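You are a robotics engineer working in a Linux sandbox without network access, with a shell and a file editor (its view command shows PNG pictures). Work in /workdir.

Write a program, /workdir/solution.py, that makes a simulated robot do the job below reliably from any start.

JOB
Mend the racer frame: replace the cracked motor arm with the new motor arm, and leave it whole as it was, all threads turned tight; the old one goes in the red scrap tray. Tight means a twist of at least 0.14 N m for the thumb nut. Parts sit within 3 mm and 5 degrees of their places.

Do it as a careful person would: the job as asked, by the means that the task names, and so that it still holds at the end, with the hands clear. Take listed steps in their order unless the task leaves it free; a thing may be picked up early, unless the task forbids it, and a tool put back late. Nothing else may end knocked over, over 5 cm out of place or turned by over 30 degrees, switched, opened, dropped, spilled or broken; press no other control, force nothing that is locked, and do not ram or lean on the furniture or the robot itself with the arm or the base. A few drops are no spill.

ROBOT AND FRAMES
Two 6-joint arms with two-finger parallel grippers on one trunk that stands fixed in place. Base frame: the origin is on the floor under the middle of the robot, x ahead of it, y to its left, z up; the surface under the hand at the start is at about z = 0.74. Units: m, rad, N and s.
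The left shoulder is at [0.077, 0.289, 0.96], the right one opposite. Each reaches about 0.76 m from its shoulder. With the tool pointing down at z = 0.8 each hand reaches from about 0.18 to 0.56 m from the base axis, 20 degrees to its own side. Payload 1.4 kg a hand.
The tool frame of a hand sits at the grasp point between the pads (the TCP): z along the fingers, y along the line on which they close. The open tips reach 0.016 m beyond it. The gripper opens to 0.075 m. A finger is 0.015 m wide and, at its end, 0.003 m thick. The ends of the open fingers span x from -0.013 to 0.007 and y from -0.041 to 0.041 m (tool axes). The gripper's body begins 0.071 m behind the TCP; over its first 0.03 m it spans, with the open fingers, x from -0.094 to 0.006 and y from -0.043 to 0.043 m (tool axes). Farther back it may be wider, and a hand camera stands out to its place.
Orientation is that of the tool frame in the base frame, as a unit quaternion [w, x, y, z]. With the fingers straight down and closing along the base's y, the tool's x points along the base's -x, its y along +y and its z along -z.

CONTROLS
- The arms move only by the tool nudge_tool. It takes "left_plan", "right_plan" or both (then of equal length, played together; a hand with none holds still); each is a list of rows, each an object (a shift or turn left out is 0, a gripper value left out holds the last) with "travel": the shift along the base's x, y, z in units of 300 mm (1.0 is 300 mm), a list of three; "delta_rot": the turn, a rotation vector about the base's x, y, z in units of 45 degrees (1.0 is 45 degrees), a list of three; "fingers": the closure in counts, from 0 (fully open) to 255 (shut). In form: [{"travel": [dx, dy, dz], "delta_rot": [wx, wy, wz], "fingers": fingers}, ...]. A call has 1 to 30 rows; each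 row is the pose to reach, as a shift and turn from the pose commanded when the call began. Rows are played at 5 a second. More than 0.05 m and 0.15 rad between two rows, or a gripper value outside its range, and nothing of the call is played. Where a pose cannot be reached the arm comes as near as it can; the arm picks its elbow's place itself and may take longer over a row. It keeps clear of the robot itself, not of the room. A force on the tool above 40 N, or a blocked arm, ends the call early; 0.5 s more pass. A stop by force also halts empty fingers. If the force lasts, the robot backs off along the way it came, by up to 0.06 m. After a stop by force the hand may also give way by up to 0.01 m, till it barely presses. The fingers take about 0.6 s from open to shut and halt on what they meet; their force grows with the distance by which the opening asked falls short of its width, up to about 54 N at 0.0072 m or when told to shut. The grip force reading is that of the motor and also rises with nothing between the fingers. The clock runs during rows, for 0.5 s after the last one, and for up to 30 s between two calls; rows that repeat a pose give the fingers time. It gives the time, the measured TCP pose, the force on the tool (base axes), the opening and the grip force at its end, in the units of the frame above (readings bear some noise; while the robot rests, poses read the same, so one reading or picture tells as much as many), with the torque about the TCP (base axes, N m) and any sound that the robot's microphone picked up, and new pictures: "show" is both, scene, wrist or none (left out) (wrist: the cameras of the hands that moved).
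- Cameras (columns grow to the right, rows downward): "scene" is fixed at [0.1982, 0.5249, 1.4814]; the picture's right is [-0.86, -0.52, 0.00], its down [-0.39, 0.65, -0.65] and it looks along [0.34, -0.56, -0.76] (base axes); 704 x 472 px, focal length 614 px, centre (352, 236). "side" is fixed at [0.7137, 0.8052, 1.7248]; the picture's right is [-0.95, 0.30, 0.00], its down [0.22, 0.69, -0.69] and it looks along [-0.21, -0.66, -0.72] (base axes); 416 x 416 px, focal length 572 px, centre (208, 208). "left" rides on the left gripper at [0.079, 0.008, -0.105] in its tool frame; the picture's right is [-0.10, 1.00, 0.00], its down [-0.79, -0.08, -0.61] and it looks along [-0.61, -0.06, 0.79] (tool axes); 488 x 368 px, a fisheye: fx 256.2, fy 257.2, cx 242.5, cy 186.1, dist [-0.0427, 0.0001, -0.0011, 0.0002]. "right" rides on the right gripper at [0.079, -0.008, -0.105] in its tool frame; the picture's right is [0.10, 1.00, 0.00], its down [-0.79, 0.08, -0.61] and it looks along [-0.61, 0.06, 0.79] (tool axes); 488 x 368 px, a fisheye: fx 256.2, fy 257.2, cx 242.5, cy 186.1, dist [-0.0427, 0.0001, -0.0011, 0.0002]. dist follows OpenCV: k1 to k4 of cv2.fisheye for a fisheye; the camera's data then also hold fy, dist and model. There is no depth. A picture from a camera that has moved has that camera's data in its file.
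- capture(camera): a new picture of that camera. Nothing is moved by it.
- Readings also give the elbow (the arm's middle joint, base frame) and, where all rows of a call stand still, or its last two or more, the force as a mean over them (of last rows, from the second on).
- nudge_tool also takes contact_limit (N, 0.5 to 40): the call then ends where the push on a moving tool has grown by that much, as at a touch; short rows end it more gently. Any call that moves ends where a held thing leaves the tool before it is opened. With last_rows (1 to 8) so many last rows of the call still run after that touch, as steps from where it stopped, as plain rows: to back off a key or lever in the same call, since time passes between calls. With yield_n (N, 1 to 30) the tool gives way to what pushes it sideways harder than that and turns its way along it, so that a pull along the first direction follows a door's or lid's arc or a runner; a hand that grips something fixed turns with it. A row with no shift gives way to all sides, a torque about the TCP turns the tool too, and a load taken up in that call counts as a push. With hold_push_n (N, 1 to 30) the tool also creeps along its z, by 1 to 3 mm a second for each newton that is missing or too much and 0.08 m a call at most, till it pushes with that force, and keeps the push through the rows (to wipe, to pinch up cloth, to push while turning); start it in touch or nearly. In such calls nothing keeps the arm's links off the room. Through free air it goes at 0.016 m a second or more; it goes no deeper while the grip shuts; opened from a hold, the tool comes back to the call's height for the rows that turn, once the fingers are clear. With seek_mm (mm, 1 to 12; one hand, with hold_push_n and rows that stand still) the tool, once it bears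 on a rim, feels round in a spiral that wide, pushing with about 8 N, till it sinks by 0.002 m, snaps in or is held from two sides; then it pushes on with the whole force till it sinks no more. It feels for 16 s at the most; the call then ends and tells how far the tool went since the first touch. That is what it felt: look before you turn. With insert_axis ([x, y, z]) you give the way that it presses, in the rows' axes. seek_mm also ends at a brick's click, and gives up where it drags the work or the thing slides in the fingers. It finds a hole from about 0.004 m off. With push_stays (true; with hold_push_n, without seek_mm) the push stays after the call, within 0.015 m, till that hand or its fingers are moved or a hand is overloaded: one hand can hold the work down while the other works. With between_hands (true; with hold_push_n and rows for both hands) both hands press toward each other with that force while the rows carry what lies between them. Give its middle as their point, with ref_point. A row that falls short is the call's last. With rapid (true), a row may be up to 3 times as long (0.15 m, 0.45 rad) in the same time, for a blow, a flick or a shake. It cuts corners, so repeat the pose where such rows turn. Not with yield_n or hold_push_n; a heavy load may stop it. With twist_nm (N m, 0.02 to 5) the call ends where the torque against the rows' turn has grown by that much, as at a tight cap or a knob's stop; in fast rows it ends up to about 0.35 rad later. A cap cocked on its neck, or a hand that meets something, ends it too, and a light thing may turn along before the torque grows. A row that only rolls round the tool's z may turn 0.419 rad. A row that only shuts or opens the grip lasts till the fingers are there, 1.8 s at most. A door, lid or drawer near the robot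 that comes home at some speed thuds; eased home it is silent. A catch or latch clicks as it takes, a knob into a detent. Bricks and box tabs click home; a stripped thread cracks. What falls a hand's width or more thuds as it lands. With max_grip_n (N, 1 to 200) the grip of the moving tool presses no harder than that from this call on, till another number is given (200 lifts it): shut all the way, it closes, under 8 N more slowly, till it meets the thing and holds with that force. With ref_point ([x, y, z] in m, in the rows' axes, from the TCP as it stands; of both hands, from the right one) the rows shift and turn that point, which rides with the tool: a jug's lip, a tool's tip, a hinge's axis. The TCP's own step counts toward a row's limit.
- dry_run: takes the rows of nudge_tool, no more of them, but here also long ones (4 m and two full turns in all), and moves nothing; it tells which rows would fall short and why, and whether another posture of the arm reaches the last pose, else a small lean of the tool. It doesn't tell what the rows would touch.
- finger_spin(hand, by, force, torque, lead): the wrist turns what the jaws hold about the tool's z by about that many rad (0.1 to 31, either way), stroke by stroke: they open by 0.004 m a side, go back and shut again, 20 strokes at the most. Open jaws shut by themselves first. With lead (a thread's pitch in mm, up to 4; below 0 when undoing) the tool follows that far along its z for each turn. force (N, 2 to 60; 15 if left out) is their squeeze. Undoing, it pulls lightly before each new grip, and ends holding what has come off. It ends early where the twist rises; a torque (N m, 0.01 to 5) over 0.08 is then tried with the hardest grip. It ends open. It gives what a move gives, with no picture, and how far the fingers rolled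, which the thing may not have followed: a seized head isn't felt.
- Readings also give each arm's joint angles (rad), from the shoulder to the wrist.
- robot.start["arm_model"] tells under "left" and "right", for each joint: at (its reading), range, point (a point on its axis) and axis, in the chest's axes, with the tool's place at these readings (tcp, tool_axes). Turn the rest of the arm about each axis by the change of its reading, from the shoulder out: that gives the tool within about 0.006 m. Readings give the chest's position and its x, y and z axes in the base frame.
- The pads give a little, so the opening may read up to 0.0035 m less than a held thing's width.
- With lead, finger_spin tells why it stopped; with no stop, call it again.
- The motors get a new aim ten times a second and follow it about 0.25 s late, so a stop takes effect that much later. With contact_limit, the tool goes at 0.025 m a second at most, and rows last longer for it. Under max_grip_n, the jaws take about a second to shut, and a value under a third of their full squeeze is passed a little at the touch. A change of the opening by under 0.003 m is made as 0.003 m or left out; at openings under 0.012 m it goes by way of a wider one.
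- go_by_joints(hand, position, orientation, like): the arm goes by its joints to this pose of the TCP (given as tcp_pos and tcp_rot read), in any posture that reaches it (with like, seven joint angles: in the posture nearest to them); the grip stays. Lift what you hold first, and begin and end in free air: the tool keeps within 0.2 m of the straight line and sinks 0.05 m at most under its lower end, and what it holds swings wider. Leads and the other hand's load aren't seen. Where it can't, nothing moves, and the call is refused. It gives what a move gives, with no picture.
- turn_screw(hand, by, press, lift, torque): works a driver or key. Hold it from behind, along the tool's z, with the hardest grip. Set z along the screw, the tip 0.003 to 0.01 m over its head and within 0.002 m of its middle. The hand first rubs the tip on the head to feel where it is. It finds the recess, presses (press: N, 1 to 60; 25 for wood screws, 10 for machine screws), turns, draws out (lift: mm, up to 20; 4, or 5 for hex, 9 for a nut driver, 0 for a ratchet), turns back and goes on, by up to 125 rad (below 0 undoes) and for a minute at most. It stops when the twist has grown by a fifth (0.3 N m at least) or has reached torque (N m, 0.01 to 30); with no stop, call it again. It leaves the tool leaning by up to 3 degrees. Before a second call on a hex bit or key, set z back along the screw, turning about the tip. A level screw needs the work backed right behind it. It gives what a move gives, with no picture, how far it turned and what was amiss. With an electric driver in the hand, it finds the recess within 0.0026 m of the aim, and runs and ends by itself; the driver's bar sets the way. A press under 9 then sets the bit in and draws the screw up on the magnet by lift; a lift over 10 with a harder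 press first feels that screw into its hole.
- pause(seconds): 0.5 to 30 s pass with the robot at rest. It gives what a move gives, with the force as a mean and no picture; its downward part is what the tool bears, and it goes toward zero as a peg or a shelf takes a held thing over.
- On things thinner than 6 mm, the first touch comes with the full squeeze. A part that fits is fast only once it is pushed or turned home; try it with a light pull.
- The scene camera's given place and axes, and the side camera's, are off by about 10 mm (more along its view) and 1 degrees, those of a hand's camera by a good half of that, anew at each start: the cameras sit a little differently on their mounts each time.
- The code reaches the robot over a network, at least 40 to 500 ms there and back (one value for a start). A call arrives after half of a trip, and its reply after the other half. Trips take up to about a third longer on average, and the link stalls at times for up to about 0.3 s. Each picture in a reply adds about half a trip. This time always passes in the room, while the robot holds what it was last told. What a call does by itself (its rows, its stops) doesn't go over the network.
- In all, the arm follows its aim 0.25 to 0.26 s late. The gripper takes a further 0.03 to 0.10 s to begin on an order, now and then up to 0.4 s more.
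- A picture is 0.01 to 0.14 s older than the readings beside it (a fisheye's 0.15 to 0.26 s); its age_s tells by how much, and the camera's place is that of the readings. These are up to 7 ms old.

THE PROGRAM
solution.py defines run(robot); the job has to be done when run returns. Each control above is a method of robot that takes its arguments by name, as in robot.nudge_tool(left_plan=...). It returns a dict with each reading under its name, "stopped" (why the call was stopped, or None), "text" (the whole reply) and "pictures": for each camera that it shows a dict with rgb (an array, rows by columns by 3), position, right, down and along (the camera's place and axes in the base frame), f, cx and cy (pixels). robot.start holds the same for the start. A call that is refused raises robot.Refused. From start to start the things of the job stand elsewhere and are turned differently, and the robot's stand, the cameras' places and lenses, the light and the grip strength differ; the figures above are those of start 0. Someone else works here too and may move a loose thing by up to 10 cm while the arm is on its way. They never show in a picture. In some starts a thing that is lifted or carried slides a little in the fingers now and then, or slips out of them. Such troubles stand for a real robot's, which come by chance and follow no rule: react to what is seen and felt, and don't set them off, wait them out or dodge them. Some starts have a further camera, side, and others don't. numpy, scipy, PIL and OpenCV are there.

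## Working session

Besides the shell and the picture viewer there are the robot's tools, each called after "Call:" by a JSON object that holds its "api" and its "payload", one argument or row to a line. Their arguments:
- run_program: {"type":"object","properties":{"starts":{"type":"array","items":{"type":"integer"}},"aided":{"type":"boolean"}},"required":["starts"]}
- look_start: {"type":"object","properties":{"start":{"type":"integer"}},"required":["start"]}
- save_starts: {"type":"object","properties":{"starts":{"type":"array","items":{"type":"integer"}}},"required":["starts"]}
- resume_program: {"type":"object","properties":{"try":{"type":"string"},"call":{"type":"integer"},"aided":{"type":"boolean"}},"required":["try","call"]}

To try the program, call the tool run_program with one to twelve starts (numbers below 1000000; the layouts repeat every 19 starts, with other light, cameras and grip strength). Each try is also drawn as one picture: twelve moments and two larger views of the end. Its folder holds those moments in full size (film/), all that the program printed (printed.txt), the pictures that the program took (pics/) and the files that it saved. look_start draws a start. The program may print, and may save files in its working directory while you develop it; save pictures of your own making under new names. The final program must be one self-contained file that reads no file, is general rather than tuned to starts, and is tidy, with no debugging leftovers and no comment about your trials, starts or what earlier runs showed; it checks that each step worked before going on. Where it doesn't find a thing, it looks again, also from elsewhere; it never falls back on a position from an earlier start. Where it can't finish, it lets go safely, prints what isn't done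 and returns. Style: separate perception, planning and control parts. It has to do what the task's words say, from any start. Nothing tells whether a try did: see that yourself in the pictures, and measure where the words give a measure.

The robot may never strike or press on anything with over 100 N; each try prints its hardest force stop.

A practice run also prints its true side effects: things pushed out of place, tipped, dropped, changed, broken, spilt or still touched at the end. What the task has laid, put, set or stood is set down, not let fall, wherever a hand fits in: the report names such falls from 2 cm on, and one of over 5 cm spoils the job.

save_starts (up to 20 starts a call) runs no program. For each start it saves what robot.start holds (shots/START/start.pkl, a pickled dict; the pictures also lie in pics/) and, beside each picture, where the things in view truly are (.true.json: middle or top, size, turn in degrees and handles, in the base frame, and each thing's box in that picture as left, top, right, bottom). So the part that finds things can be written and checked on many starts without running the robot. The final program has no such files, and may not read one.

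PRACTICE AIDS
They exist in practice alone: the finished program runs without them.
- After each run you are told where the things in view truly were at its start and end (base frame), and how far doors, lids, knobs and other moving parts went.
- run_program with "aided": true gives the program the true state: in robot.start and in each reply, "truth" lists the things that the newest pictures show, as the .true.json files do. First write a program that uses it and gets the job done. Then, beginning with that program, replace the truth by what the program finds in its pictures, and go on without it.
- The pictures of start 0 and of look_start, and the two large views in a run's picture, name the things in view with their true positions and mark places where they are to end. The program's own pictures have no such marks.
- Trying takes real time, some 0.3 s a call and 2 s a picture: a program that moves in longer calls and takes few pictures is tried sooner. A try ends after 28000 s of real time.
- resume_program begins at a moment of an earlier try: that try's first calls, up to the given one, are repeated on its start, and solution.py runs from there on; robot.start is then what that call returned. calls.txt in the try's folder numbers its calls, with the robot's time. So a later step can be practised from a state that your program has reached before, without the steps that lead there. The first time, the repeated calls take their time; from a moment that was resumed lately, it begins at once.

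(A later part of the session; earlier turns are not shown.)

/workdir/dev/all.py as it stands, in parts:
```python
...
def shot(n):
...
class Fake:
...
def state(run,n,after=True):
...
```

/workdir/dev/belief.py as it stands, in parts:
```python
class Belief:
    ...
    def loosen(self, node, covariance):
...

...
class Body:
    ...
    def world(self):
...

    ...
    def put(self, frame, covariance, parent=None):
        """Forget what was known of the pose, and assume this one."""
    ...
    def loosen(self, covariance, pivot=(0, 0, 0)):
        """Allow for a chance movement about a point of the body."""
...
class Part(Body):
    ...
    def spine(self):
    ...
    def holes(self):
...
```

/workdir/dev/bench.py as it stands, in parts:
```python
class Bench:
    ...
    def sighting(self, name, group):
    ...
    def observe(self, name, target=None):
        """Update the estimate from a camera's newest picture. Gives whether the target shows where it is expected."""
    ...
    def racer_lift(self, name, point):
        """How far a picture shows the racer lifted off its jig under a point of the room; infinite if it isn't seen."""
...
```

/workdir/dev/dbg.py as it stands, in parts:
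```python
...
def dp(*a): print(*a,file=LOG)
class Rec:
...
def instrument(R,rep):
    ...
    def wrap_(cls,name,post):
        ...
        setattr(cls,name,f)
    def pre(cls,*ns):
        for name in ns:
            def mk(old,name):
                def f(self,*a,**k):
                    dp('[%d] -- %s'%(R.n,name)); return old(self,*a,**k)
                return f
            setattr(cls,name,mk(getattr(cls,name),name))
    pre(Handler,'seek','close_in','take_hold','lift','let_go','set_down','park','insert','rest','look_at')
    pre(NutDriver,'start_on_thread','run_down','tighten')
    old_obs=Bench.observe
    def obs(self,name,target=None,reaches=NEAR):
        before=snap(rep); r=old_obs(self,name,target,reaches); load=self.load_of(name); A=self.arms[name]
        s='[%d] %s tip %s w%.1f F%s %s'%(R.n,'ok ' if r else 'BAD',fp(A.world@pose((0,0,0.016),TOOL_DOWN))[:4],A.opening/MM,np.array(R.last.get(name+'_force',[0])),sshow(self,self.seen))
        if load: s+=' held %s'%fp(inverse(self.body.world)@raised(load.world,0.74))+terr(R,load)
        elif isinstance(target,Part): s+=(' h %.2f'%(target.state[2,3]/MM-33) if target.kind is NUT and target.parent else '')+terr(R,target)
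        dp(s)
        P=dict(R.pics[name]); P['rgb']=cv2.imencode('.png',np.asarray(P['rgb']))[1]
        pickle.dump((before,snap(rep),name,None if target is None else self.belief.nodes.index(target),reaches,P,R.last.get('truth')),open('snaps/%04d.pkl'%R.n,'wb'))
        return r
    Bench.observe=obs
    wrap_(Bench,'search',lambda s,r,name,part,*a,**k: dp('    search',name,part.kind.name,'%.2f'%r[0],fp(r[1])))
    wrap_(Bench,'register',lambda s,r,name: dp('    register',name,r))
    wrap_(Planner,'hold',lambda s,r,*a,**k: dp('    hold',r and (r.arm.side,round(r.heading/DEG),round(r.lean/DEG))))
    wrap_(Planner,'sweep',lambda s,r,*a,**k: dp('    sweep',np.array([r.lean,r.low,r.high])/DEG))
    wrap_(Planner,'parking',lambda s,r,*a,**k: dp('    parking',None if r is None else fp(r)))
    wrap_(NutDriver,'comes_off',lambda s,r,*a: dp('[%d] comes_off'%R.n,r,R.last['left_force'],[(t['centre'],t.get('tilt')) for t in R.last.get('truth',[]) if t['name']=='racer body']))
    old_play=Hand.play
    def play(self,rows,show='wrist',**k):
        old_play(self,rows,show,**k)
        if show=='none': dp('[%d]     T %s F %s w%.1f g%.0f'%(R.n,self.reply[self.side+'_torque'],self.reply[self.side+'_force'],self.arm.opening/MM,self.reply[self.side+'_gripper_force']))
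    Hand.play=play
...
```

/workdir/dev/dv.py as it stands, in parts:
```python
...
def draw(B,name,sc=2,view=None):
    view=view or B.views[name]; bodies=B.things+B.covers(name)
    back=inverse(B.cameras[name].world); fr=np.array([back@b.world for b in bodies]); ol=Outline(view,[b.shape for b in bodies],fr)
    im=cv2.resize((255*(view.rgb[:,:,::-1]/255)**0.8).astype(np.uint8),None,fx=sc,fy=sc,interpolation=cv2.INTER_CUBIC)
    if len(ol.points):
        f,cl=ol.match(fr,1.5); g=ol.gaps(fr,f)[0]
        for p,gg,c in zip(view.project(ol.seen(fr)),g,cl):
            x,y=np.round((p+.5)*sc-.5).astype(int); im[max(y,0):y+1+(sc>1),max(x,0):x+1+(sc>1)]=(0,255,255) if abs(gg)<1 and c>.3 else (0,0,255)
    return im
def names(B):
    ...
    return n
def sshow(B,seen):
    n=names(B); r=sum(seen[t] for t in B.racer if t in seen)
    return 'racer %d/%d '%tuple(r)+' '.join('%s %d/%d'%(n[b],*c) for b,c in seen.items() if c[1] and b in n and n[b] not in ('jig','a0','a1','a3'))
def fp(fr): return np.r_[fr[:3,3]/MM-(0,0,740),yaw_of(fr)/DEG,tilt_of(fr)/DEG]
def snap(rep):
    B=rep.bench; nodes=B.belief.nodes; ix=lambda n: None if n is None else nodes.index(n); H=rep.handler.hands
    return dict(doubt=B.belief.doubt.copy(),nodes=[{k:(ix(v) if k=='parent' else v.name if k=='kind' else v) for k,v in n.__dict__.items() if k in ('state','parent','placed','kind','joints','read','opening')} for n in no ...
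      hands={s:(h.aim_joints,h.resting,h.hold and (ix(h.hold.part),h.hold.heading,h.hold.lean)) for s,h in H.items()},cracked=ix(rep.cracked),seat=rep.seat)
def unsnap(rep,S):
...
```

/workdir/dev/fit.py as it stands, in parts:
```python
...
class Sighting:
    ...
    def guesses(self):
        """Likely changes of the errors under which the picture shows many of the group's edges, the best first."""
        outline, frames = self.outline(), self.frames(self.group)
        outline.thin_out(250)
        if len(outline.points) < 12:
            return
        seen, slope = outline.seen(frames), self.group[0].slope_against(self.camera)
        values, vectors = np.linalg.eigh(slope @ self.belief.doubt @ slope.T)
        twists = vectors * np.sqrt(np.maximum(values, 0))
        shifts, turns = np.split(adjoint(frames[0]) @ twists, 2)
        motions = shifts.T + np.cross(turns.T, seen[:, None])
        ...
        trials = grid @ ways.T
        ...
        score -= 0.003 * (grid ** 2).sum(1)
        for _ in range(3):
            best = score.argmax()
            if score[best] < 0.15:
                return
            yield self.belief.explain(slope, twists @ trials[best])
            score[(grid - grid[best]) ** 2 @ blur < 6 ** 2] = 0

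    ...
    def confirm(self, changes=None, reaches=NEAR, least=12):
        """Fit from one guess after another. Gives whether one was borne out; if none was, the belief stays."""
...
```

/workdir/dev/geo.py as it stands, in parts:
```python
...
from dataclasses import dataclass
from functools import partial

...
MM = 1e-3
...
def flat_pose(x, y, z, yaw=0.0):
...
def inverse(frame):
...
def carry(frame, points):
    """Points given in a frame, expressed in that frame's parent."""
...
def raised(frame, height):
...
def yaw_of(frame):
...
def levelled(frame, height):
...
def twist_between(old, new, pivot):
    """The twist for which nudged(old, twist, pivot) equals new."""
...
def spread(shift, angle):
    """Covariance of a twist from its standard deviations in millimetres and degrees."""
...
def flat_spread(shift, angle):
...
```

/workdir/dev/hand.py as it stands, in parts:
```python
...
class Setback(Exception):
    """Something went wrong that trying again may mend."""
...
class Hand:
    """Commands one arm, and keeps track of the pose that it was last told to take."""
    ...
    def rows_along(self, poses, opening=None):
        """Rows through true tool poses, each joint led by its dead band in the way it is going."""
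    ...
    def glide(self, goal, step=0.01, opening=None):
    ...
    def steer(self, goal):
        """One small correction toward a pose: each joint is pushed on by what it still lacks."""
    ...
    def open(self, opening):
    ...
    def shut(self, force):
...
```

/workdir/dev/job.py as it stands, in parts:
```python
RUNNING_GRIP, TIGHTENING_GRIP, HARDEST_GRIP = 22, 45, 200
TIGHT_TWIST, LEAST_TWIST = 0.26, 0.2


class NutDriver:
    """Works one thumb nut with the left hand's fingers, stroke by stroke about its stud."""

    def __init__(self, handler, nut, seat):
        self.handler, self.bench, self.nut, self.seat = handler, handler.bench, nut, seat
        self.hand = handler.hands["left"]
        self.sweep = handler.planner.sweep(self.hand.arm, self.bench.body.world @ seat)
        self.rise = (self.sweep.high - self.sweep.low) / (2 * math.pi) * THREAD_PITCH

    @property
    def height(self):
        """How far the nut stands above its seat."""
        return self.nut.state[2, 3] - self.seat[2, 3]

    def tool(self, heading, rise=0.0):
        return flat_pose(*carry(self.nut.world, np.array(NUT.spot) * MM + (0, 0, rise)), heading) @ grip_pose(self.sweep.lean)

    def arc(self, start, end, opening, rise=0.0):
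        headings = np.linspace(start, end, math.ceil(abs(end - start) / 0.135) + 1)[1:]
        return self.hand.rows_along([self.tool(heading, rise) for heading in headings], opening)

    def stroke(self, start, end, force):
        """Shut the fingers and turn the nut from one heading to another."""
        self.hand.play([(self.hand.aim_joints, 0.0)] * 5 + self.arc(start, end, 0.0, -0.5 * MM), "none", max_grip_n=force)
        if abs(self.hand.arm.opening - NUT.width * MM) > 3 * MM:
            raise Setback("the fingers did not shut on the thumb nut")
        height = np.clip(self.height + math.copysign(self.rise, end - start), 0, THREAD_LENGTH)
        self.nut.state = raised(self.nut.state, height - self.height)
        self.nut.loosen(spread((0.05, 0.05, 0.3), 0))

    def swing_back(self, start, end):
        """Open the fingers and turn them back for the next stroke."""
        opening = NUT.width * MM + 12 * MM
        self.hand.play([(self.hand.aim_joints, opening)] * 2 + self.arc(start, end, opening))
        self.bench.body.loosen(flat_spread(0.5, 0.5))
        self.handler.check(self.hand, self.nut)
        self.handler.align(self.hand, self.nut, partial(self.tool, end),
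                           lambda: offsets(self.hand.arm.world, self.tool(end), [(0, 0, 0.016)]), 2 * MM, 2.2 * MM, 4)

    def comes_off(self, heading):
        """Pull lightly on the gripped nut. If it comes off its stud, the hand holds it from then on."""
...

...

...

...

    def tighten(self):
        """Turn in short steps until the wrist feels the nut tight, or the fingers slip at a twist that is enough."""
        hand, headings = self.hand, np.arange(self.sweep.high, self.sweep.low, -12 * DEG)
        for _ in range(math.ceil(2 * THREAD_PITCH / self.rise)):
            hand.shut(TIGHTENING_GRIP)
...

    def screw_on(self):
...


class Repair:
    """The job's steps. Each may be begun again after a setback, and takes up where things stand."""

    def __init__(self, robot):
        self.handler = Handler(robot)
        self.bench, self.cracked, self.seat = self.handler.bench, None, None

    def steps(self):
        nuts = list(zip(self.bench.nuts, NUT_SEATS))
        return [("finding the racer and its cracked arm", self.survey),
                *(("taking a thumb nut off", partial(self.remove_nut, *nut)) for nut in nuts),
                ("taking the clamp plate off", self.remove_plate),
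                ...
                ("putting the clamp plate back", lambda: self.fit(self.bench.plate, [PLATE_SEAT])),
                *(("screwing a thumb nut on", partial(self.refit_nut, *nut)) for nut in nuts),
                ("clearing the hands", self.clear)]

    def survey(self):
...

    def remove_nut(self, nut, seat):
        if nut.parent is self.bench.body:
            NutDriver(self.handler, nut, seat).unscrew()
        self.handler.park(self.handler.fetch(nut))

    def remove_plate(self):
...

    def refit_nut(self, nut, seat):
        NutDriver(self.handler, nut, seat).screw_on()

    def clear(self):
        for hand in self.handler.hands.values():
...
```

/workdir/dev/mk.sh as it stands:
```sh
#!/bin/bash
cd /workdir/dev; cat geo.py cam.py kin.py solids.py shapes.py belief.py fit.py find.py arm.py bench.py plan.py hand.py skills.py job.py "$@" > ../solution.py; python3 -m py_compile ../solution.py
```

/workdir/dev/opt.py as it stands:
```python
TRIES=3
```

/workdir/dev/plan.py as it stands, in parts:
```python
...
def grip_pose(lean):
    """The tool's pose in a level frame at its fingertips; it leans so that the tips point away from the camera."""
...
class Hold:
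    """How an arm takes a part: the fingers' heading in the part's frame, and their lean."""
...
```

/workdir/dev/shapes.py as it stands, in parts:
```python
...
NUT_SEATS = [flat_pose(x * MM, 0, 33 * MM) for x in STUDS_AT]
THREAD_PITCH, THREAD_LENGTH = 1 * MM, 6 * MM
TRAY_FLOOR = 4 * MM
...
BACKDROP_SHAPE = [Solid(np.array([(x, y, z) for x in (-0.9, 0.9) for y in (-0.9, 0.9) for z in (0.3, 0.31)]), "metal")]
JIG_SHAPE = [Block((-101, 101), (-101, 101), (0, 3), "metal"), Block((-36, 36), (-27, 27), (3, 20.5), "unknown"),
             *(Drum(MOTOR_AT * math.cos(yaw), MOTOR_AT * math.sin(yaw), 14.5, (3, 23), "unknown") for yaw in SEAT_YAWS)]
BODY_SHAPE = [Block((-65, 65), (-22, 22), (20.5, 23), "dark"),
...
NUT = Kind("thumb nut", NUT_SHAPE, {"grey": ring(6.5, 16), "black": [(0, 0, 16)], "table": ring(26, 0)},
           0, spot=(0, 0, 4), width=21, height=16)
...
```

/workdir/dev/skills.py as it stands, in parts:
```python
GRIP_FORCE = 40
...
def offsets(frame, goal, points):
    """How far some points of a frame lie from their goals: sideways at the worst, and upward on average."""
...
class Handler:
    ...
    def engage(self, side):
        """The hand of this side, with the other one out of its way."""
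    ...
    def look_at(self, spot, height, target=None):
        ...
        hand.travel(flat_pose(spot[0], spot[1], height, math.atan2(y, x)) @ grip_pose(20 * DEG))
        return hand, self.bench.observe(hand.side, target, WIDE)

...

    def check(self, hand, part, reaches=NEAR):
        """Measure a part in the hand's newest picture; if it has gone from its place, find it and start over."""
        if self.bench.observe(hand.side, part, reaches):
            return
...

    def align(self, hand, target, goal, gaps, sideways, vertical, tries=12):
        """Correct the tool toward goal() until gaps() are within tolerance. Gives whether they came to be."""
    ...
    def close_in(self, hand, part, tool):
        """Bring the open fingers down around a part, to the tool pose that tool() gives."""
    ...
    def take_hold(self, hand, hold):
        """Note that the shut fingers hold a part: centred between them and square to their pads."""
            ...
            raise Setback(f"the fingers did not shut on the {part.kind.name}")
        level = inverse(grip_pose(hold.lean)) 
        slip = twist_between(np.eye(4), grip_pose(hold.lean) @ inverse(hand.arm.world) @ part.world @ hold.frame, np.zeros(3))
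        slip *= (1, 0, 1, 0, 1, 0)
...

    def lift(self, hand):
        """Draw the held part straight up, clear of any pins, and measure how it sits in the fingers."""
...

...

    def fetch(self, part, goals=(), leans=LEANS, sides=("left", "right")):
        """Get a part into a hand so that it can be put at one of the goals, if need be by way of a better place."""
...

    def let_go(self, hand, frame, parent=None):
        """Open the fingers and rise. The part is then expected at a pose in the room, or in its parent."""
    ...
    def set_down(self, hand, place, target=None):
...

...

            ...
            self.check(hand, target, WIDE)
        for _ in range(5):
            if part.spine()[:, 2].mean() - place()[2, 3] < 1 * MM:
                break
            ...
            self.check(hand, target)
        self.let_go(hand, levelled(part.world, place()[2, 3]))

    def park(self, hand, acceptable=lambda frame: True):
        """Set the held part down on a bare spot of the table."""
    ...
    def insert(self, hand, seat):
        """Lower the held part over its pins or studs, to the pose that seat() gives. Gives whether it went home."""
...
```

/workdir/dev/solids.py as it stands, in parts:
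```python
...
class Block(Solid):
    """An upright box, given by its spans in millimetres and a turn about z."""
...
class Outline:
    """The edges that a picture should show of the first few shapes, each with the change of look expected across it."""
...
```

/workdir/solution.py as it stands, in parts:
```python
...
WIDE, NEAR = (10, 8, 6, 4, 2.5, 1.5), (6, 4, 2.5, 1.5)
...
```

```bash
cd /workdir/dev; python3 - <<'E'
s=open('skills.py').read()
s=s.replace("self.bench.observe(hand.side, target, WIDE)","self.bench.observe(hand.side, target)")
s=s.replace("def check(self, hand, part, reaches=NEAR):","def check(self, hand, part):").replace("self.bench.observe(hand.side, part, reaches)","self.bench.observe(hand.side, part)")
s=s.replace(", WIDE)",")")
a=s.index('    def lift(self, hand):'); b=s.index('    def fetch(')
s=s[:a]+'''    def draw_out(self, hand, rise):
        """Raise the held part off the racer in small steps. If the racer comes along, set it back and give False."""
        bench, part = self.bench, hand.hold.part
        self.check(hand, bench.body)
        start = inverse(bench.body.world) @ hand.arm.world
        for _ in range(10):
            risen = hand.arm.world[2, 3] - (bench.body.world @ start)[2, 3]
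            if risen > rise:
                return True
            hand.steer(raised(bench.body.world @ start, max(risen, 0) + 5 * MM))
            bench.body.loosen(flat_spread(0.4, 0.4))
            if bench.racer_lift(hand.side, carry(part.world, part.holes().mean(0))) > 2 * MM:
                break
            self.check(hand, bench.body)
        hand.glide(raised(bench.body.world @ start, -1 * MM), 0.002)
        bench.body.loosen(flat_spread(0.7, 0.7))
        return False

    def pick(self, hold):
        hand, part = self.engage(hold.arm.side), hold.part
        self.close_in(hand, part, lambda: part.world @ hold.tool)
        seat = part.state if part.parent is self.bench.body else None
        hand.shut(GRIP_FORCE)
        self.take_hold(hand, hold)
        if seat is not None and not self.draw_out(hand, (part.kind.depth + 1) * MM):
            self.let_go(hand, seat, self.bench.body)
            raise Setback(f"the {part.kind.name} clings to the racer")
        hand.glide(raised(hand.arm.world, 15 * MM), 0.005)
        self.bench.observe(hand.side)
        return hand

'''+s[b:]
a=s.index('        for _ in range(5):\n            if part.spine()'); b=s.index('        self.let_go(hand, levelled(part.world')
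s=s[:a]+'''        for _ in range(3):
            if part.spine()[:, 2].mean() - place()[2, 3] < 1 * MM or hand.reply[hand.side + "_force"][2] > 3:
                break
            hand.steer(tool(-1 * MM))
            self.check(hand, target)
'''+s[b:]
s=s.replace("level = inverse(grip_pose(hold.lean)) \n","level = inverse(grip_pose(hold.lean))\n")
open('skills.py','w').write(s)

s=open('job.py').read()
a=s.index('class NutDriver:'); b=s.index('class Repair:')
s=s[:a]+'''class NutDriver:
    """Works one thumb nut with the left hand's fingers, stroke by stroke about its stud."""

    def __init__(self, handler, nut, seat):
        self.handler, self.bench, self.nut, self.seat = handler, handler.bench, nut, seat
        self.hand, self.turns = handler.hands["left"], 0.0

    @cached_property
    def sweep(self):
        return self.handler.planner.sweep(self.hand.arm, self.bench.body.world @ self.seat)

    @property
    def turns_per_stroke(self):
        return (self.sweep.high - self.sweep.low) / (2 * math.pi)

    @property
    def height(self):
        """How far the nut is seen to stand above its seat."""
        return self.nut.state[2, 3] - self.seat[2, 3]

    def tool(self, heading, rise=0.0):
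        return flat_pose(*carry(self.nut.world, np.array(NUT.spot) * MM + (0, 0, rise)), heading) @ grip_pose(self.sweep.lean)

    def arc(self, start, end, opening, rise=0.0):
        headings = np.linspace(start, end, math.ceil(abs(end - start) / 0.135) + 1)[1:]
        return self.hand.rows_along([self.tool(heading, rise) for heading in headings], opening)

    def stroke(self, start, end, force, show="none"):
        """Shut the fingers and turn the nut from one heading to another."""
        self.hand.play([(self.hand.aim_joints, 0.0)] * 5 + self.arc(start, end, 0.0, -0.5 * MM), show, max_grip_n=force)
        if abs(self.hand.arm.opening - NUT.width * MM) > 3 * MM:
            raise Setback("the fingers did not shut on the thumb nut")
        turns = (end - start) / (2 * math.pi)
        self.turns += turns
        height = np.clip(self.height + turns * THREAD_PITCH, 0, THREAD_TURNS * THREAD_PITCH)
        self.nut.state = raised(self.nut.state, height - self.height)
        self.nut.loosen(spread((0.05, 0.05, 0.3), 0))
        self.bench.body.loosen(flat_spread(0.5, 0.5))

    def swing_back(self, start, end):
        """Open the fingers and turn them back for the next stroke."""
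        opening = NUT.width * MM + 12 * MM
        self.hand.play([(self.hand.aim_joints, opening)] * 2 + self.arc(start, end, opening))
        self.handler.check(self.hand, self.nut)
        self.handler.align(self.hand, self.nut, partial(self.tool, end),
                           lambda: offsets(self.hand.arm.world, self.tool(end), [(0, 0, 0.016)]), 2 * MM, 2.2 * MM, 4)

    def hold(self, heading):
        """Take the gripped nut for free of its thread."""
        self.handler.take_hold(self.hand, Hold(self.hand.arm, self.nut, heading - yaw_of(self.nut.world), self.sweep.lean))

    def leave_on_stud(self, height):
        self.hand.hold = None
        self.nut.put(raised(self.seat, height), spread(0.2, 0), self.bench.body)

    def unscrew(self):
        """Turn the nut off its stud; the hand holds it afterwards."""
        low = self.sweep.low
        self.handler.engage("left")
        self.handler.close_in(self.hand, self.nut, partial(self.tool, low))
        for _ in range(math.ceil(2 * THREAD_TURNS / self.turns_per_stroke)):
            if abs(self.height / THREAD_PITCH - self.turns) > 1:
                self.turns = self.height / THREAD_PITCH
            safe = SAFE_TURNS - self.turns
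            share = safe / math.ceil(safe / self.turns_per_stroke) if safe > 0.02 else self.turns_per_stroke
            high = low + share * 2 * math.pi
            self.stroke(low, high, HARDEST_GRIP if self.turns < 1 else GRIP_FORCE, "none" if safe > 0.02 else "wrist")
            if safe <= 0.02:
                height = self.height
                self.hold(high)
                if self.handler.draw_out(self.hand, 4 * MM):
                    return
                self.leave_on_stud(height)
            self.swing_back(high, low)
        raise Setback("the thumb nut does not come off")

    def start_on_thread(self):
        """Set the nut on its stud and turn it until it stays in line with it."""
        hand = self.handler.fetch(self.nut, leans=[self.sweep.lean], sides=["left"])
        body, top = self.bench.body, THREAD_TURNS * THREAD_PITCH
        for _ in range(5):
            spin = flat_pose(0, 0, top, self.sweep.high - hand.hold.heading - yaw_of(body.world))
            if self.handler.insert(hand, lambda: body.world @ self.seat @ spin):
                grasp, hold = self.nut.state, hand.hold
                self.leave_on_stud(top)
                self.turns = THREAD_TURNS
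                self.stroke(self.sweep.high, self.sweep.low, RUNNING_GRIP, "wrist")
                self.nut.put(grasp, spread(1, 1), hand.arm)
                hand.hold = hold
                self.handler.check(hand, body)
                across, up = offsets(self.nut.world, body.world @ self.seat, self.nut.holes())
                if across < 0.7 * MM and up < top + 0.7 * MM:
                    self.leave_on_stud(min(up, top))
                    self.swing_back(self.sweep.low, self.sweep.high)
                    return
        raise Setback("the thumb nut does not take to its thread")

    def run_down(self):
        for _ in range(math.ceil(1.5 * THREAD_TURNS / self.turns_per_stroke)):
            if self.height < 0.3 * MM or (self.turns < self.turns_per_stroke and self.height < 1 * MM):
                return
            if self.height > (self.turns + 1.5) * THREAD_PITCH:
                break
            self.stroke(self.sweep.high, self.sweep.low, RUNNING_GRIP)
            self.swing_back(self.sweep.low, self.sweep.high)
        raise Setback("the thumb nut does not run down its thread")

'''+s[s.index('    def tighten(self):'):b]+s[b:]
s=s.replace("for _ in range(math.ceil(2 * THREAD_PITCH / self.rise)):","for _ in range(math.ceil(2.5 / self.turns_per_stroke)):")
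s=s.replace('''TIGHT_TWIST, LEAST_TWIST = 0.26, 0.2
''','''TIGHT_TWIST, LEAST_TWIST = 0.26, 0.2
SAFE_TURNS = THREAD_TURNS - 0.35
''')
s=s.replace('''        self.bench, self.cracked, self.seat = self.handler.bench, None, None
''','''        self.bench, self.cracked, self.seat = self.handler.bench, None, None
        self.drivers = [NutDriver(self.handler, nut, seat) for nut, seat in zip(self.bench.nuts, NUT_SEATS)]
''')
s=s.replace('''        nuts = list(zip(self.bench.nuts, NUT_SEATS))
''','')
s=s.replace("partial(self.remove_nut, *nut)) for nut in nuts","partial(self.remove_nut, driver)) for driver in self.drivers")
s=s.replace("partial(self.refit_nut, *nut)) for nut in nuts","driver.screw_on) for driver in self.drivers")
s=s.replace('''    def remove_nut(self, nut, seat):
        if nut.parent is self.bench.body:
            NutDriver(self.handler, nut, seat).unscrew()
        self.handler.park(self.handler.fetch(nut))
''','''    def remove_nut(self, driver):
        if driver.nut.parent is self.bench.body:
            driver.unscrew()
        self.handler.park(self.handler.fetch(driver.nut))
''')
s=s.replace('''    def refit_nut(self, nut, seat):
        NutDriver(self.handler, nut, seat).screw_on()

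''','')
open('job.py','w').write(s)
s=open('shapes.py').read()
s=s.replace("THREAD_PITCH, THREAD_LENGTH = 1 * MM, 6 * MM","THREAD_PITCH, THREAD_TURNS = 1 * MM, 6")
open('shapes.py','w').write(s)
s=open('geo.py').read()
s=s.replace("from functools import partial","from functools import cached_property, partial")
open('geo.py','w').write(s)

s=open('dv.py').read()
s=s.replace("ol=Outline(view,[b.shape for b in bodies],fr)","ol=Outline(view,[b.shape for b in bodies],fr,len(bodies))")
a=s.index('def sshow'); b=s.index('def fp(')
s=s[:a]+'''def sshow(B,S,ok):
    n=names(B); g=S.group
    s=('' if ok else '!')+('racer' if len(g)>1 else n.get(g[0],'?'))+' %d/%d'%(S.agreeing.sum(),S.expected.sum())
    if len(g)>1: s+=' ('+' '.join('%s %d/%d'%(n[b],a,e) for b,a,e in zip(g,S.agreeing,S.expected) if e and n[b] in ('n0','n1','new','plate','crk'))+')'
    return s
'''+s[b:]
s=s.replace("cracked=ix(rep.cracked),seat=rep.seat)","cracked=ix(rep.cracked),seat=rep.seat,turns=[d.turns for d in rep.drivers])")
s+="    for d,t in zip(rep.drivers,S.get('turns',(0,0))): d.turns=t\n"
open('dv.py','w').write(s)

s=open('dbg.py').read()
s=s.replace("'take_hold','lift',","'take_hold','draw_out',")
s=s.replace("def obs(self,name,target=None,reaches=NEAR):","""LAST=[]
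    wrap_(Sighting,'confirm',lambda s,r,*a,**k: LAST.append(sshow(B,s,r)))
    def obs(self,name,target=None):""")
s=s.replace("before=snap(rep); r=old_obs(self,name,target,reaches);","before=snap(rep); LAST.clear(); reaches=None; r=old_obs(self,name,target);")
s=s.replace("sshow(self,self.seen))","' '.join(LAST))")
a=s.index("    wrap_(NutDriver,'comes_off'"); b=s.index("    old_play=Hand.play")
s=s[:a]+'''    wrap_(Bench,'racer_lift',lambda s,r,*a: dp('[%d] racer lift %.1f'%(R.n,r/MM),[(t['centre'],t.get('tilt')) for t in R.last.get('truth',[]) if t['name']=='racer body']))
    wrap_(NutDriver,'stroke',lambda s,r,*a: dp('      turns %.2f'%s.turns))
    RAW=open('raw.pkl','wb')
'''+s[b:]
s=s.replace("        if show=='none': dp(","        pickle.dump((R.n,self.side,self.aim_joints,self.arm.joints,{k:v for k,v in self.reply.items() if k not in('pictures','text')}),RAW); RAW.flush()\n        if show=='none': dp(")
open('dbg.py','w').write(s)
E
cat > t32.py <<'E'
exec(open('/workdir/dev/all.py').read())
for run,ns in (('013_start3',(2,4,5,11)),('013_start7',(2,)),('013_start4',(2,3,8,11,62,63,72,111))):
  for n in ns:
    rep,B,name,t,reaches,truth=state(run,n,False); A=B.arms[name]; r0=inverse(B.body.world)@A.world
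    t0=time.time(); l=B.racer_lift(name,B.nuts[0].world[:3,3]); t1=time.time()
    ok=B.observe(name,t)
    print(run,n,'%.2fs'%(time.time()-t1),ok,'lift %.1f'%(l/MM),twist_between(r0,inverse(B.body.world)@A.world,r0[:3,3])/U)
for n in range(0,19,3):
    st,b,a,tr=shot(n); rep=Repair(Fake(st)); t0=time.time(); rep.survey(); print(n,fp(rep.bench.body.world),b['centre'],'%.1f'%(time.time()-t0))
E
python3 t32.py
```

```text
013_start3 2 0.46s True lift -1.9 [  1.3   9.5 -14.1  -0.8   0.5  -0.6]
013_start3 4 0.36s True lift -0.8 [ 1.   2.3  0.  -0.1  0.   0.5]
013_start3 5 0.37s True lift -0.9 [ 0.2  1.1 -0.2  0.1  0.  -0.1]
013_start3 11 0.44s True lift -1.6 [ 0.   9.6 -5.   0.5  0.6  0.6]
013_start7 2 0.49s True lift -0.9 [  4.2   9.4 -14.1  -0.4   0.5   0.3]
013_start4 2 0.45s True lift -1.0 [ 6.2  3.4 -6.2  0.5 -0.1  0.4]
013_start4 3 0.38s True lift -1.2 [ 0.3  0.4 -0.9 -0.   0.1 -0.1]
013_start4 8 0.44s True lift -0.6 [ 0.9  2.  -3.2  0.2 -0.  -0.6]
013_start4 11 0.42s True lift -0.3 [ 0.5  0.5 -2.   0.  -0.  -0. ]
013_start4 62 0.37s True lift -0.5 [-0.3 -0.1 -4.1  0.2  0.3  0.2]
013_start4 63 0.34s True lift -0.3 [ 3.9 -1.7  4.5 -0.3 -0.9 -0.1]
013_start4 72 0.48s True lift -0.7 [-1.3 -2.6 -0.4 -0.1 -0.  -0.1]
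013_start4 111 0.39s True lift -1.4 [ 2.5 -1.6  3.5 -0.2 -0.7 -0. ]
0 [535.1  35.1   0.    0.1   0. ] [0.53, 0.05, 0.763] 2.6
3 [477.8 159.2  -0.   -0.2   0. ] [0.48, 0.15, 0.763] 2.1
6 [469.4  98.9   0.    0.3   0. ] [0.48, 0.1, 0.763] 2.2
9 [487.4 200.   -0.    0.7   0. ] [0.48, 0.2, 0.763] 2.1
12 [482.3  84.   -0.    0.2   0. ] [0.48, 0.1, 0.763] 2.2
15 [492.6 133.7  -0.    0.8   0. ] [0.48, 0.15, 0.763] 2.5
18 [476.7  30.3   0.   -0.5   0. ] [0.48, 0.05, 0.763] 2.6
```

```bash
cd /workdir/dev; cat > t34.py <<'E'
exec(open('/workdir/dev/all.py').read())
for half,top in ((101,3),(101,4),(100.5,4),(100,4),(100,5),(100,3)):
  out=[];ag=np.zeros(2)
  for run,ns in (('013_start3',(2,5,11)),('013_start7',(2,)),('013_start4',(2,3,8,62,72,111))):
    for n in ns:
      rep,B,name,t,reaches,truth=state(run,n,False)
      B.jig.shape=[Block((-half,half),(-half,half),(0,top),'metal')]+JIG_SHAPE[1:]
      B.body.loosen(flat_spread(0.5,0.3))
      out.append(B.racer_lift(name,B.body.world[:3,3])/MM)
      S=B.sighting(name,B.racer); S.confirm(); ag+=S.agreeing[1],S.expected[1]
  print(half,top,np.array(out),ag)
E
python3 t34.py
```

```text
101 3 [-1.6 -1.  -1.1 -0.9 -1.  -1.1 -0.7 -0.5 -1.1 -0.8] [1499. 1610.]
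101 4 [-0.6 -0.1 -0.3  0.1  0.  -0.1  0.2  0.4 -0.1  0.2] [1566. 1624.]
100.5 4 [-1.4 -0.8 -0.9 -0.6 -0.8 -0.8 -0.4 -0.2 -0.7 -0.4] [1534. 1595.]
100 4 [-2.1 -1.5 -1.6 -1.4 -1.5 -1.5 -1.  -0.8 -1.3 -1. ] [1426. 1588.]
100 5 [-1.1 -0.6 -0.7 -0.4 -0.6 -0.6 -0.   0.1 -0.3 -0. ] [1551. 1604.]
100 3 [-3.1 -2.4 -2.5 -2.3 -2.5 -2.4 -2.  -1.9 -2.2 -2. ] [1071. 1577.]
```

```bash
cd /workdir/dev; sed -i 's/JIG_SHAPE = \[Block((-101, 101), (-101, 101), (0, 3), "metal"), Block((-36, 36), (-27, 27), (3, 20.5), "unknown"),/JIG_SHAPE = [Block((-101, 101), (-101, 101), (0, 4), "metal"), Block((-36, 36), (-27, 27), (4, 20.5), "unknown"),/; s/14.5, (3, 23), "unknown")/14.5, (4, 23), "unknown")/' shapes.py; grep -n -A1 "^JIG_SHAPE" shapes.py; ./mk.sh dv.py dbg.py opt.py; python3 -m pyflakes ../solution.py 2>&1 | head
```

```text
11:JIG_SHAPE = [Block((-101, 101), (-101, 101), (0, 4), "metal"), Block((-36, 36), (-27, 27), (4, 20.5), "unknown"),
12-             *(Drum(MOTOR_AT * math.cos(yaw), MOTOR_AT * math.sin(yaw), 14.5, (4, 23), "unknown") for yaw in SEAT_YAWS)]
python3.13: No module named pyflakes
```

Call:
{"api": "run_program", "payload": {
  "starts": [3,4,7],
  "aided": true
}}

```text
start 3: the program ran to its end; ended at 1319 s after 490 calls; force stops 0; side effects: none; picture: runs/014_start3/film.png
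truly, at the start (base frame, m): motor arm middle [0.529, 0.101, 0.78], turned -45.0 degrees; motor arm middle [0.529, 0.199, 0.78], turned 45.0 degrees; motor arm middle [0.431, 0.199, 0.78], turned 135.0 degrees; motor arm middle [0.515, 0.344, 0.757], turned -107.0 degrees; clamp plate middle [0.48, 0.15, 0.779], turned -90.0 degrees; thumb nut middle [0.428, 0.15, 0.781], turned -90.0 degrees; thumb nut middle [0.532, 0.15, 0.781], turned -90.0 degrees; cracked motor arm middle [0.431, 0.101, 0.78], turned -135.0 degrees; red scrap tray top [0.47, -0.1, 0.744], turned -90.0 degrees; receiver box middle [0.265, 0.17, 0.755], turned -96.0 degrees; racer body middle [0.48, 0.15, 0.763], turned -90.0 degrees; scrap tray middle [0.47, -0.1, 0.754], turned -90.0 degrees
truly, at the end (base frame, m): motor arm middle [0.529, 0.101, 0.78], turned -44.0 degrees; motor arm middle [0.529, 0.199, 0.78], turned 46.0 degrees; motor arm middle [0.432, 0.2, 0.78], turned 133.0 degrees; motor arm middle [0.316, 0.005, 0.757], turned -180.0 degrees; clamp plate middle [0.383, 0.308, 0.75], turned -90.0 degrees; thumb nut middle [0.323, 0.088, 0.748], turned -135.0 degrees; thumb nut middle [0.335, 0.146, 0.748], turned -127.0 degrees; cracked motor arm middle [0.473, -0.105, 0.761], turned -88.0 degrees; red scrap tray top [0.48, -0.1, 0.744], turned -90.0 degrees; receiver box middle [0.265, 0.17, 0.755], turned -96.0 degrees; scrap tray middle [0.48, -0.1, 0.754], turned -90.0 degrees; racer body middle [0.48, 0.15, 0.763], turned -91.0 degrees
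[252] step 5: the motor arm did not go home
[369] step 5: the motor arm did not go home
[490] step 5: the motor arm did not go home
NOT DONE fitting the new arm

start 4: the program ran to its end; ended at 603 s after 172 calls; force stops 0; side effects: ar cracked is still touched; picture: runs/014_start4/film.png
truly, at the start (base frame, m): motor arm middle [0.579, 0.101, 0.78], turned -45.0 degrees; motor arm middle [0.579, 0.199, 0.78], turned 45.0 degrees; motor arm middle [0.481, 0.199, 0.78], turned 135.0 degrees; motor arm middle [0.514, 0.387, 0.757], turned 166.0 degrees; clamp plate middle [0.53, 0.15, 0.779], turned -90.0 degrees; thumb nut middle [0.478, 0.15, 0.781], turned -90.0 degrees; thumb nut middle [0.582, 0.15, 0.781], turned -90.0 degrees; cracked motor arm middle [0.481, 0.101, 0.78], turned -135.0 degrees; red scrap tray top [0.52, -0.1, 0.744], turned -90.0 degrees; receiver box middle [0.315, 0.17, 0.755], turned -96.0 degrees; racer body middle [0.53, 0.15, 0.763], turned -90.0 degrees; scrap tray middle [0.52, -0.1, 0.754], turned -90.0 degrees
truly, at the end (base frame, m): motor arm middle [0.58, 0.102, 0.78], turned -44.0 degrees; motor arm middle [0.58, 0.199, 0.78], turned 44.0 degrees; motor arm middle [0.481, 0.199, 0.78], turned 136.0 degrees; motor arm middle [0.514, 0.387, 0.757], turned 166.0 degrees; clamp plate middle [0.41, 0.311, 0.75], turned -91.0 degrees; thumb nut middle [0.518, 0.304, 0.748], turned -132.0 degrees; thumb nut middle [0.378, 0.08, 0.748], turned -135.0 degrees; cracked motor arm middle [0.482, 0.101, 0.78], turned -135.0 degrees; red scrap tray top [0.52, -0.1, 0.744], turned -90.0 degrees; racer body middle [0.53, 0.15, 0.763], turned -90.0 degrees; receiver box middle [0.315, 0.17, 0.755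], turned -96.0 degrees; scrap tray middle [0.52, -0.1, 0.754], turned -90.0 degrees; leaflet middle [0.827, 0.248, 0.873], turned -101.0 degrees
[100] step 2: the fingers did not shut on the thumb nut
[170] step 4: the cracked motor arm was not where it was expected
[171] step 4: the cracked motor arm was not where it was expected
[172] step 4: the cracked motor arm was not where it was expected
NOT DONE putting the cracked arm in the scrap tray

start 7: the program ran to its end; ended at 323 s after 109 calls; force stops 0; side effects: ar cover is still touched; picture: runs/014_start7/film.png
truly, at the start (base frame, m): motor arm middle [0.579, 0.001, 0.78], turned -45.0 degrees; motor arm middle [0.579, 0.099, 0.78], turned 45.0 degrees; motor arm middle [0.481, 0.099, 0.78], turned 135.0 degrees; motor arm middle [0.538, 0.241, 0.757], turned 44.0 degrees; clamp plate middle [0.53, 0.05, 0.779], turned -90.0 degrees; thumb nut middle [0.478, 0.05, 0.781], turned -90.0 degrees; thumb nut middle [0.582, 0.05, 0.781], turned -90.0 degrees; cracked motor arm middle [0.481, 0.001, 0.78], turned -135.0 degrees; red scrap tray top [0.52, -0.2, 0.744], turned -90.0 degrees; receiver box middle [0.315, 0.07, 0.755], turned -96.0 degrees; scrap tray middle [0.52, -0.2, 0.754], turned -90.0 degrees; racer body middle [0.53, 0.05, 0.763], turned -90.0 degrees
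truly, at the end (base frame, m): motor arm middle [0.579, 0.001, 0.78], turned -44.0 degrees; motor arm middle [0.578, 0.1, 0.78], turned 47.0 degrees; motor arm middle [0.48, 0.098, 0.78], turned 136.0 degrees; motor arm middle [0.538, 0.241, 0.757], turned 44.0 degrees; clamp plate middle [0.53, 0.05, 0.779], turned -90.0 degrees; thumb nut middle [0.385, 0.003, 0.748], turned -134.0 degrees; thumb nut middle [0.582, 0.049, 0.781], turned -86.0 degrees; cracked motor arm middle [0.481, 0.0, 0.78], turned -134.0 degrees; red scrap tray top [0.52, -0.2, 0.744], turned -90.0 degrees; racer body middle [0.53, 0.049, 0.763], turned -90.0 degrees; receiver box middle [0.315, 0.07, 0.755], turned -96.0 degrees; scrap tray middle [0.52, -0.2, 0.754], turned -90.0 degrees; leaflet middle [0.846, 0.155, 0.873], turned -86.0 degrees
[71] step 2: the fingers did not get around the thumb nut
[90] step 2: the thumb nut was not where it was expected
[109] step 2: the fingers did not get around the thumb nut
NOT DONE taking a thumb nut off
```

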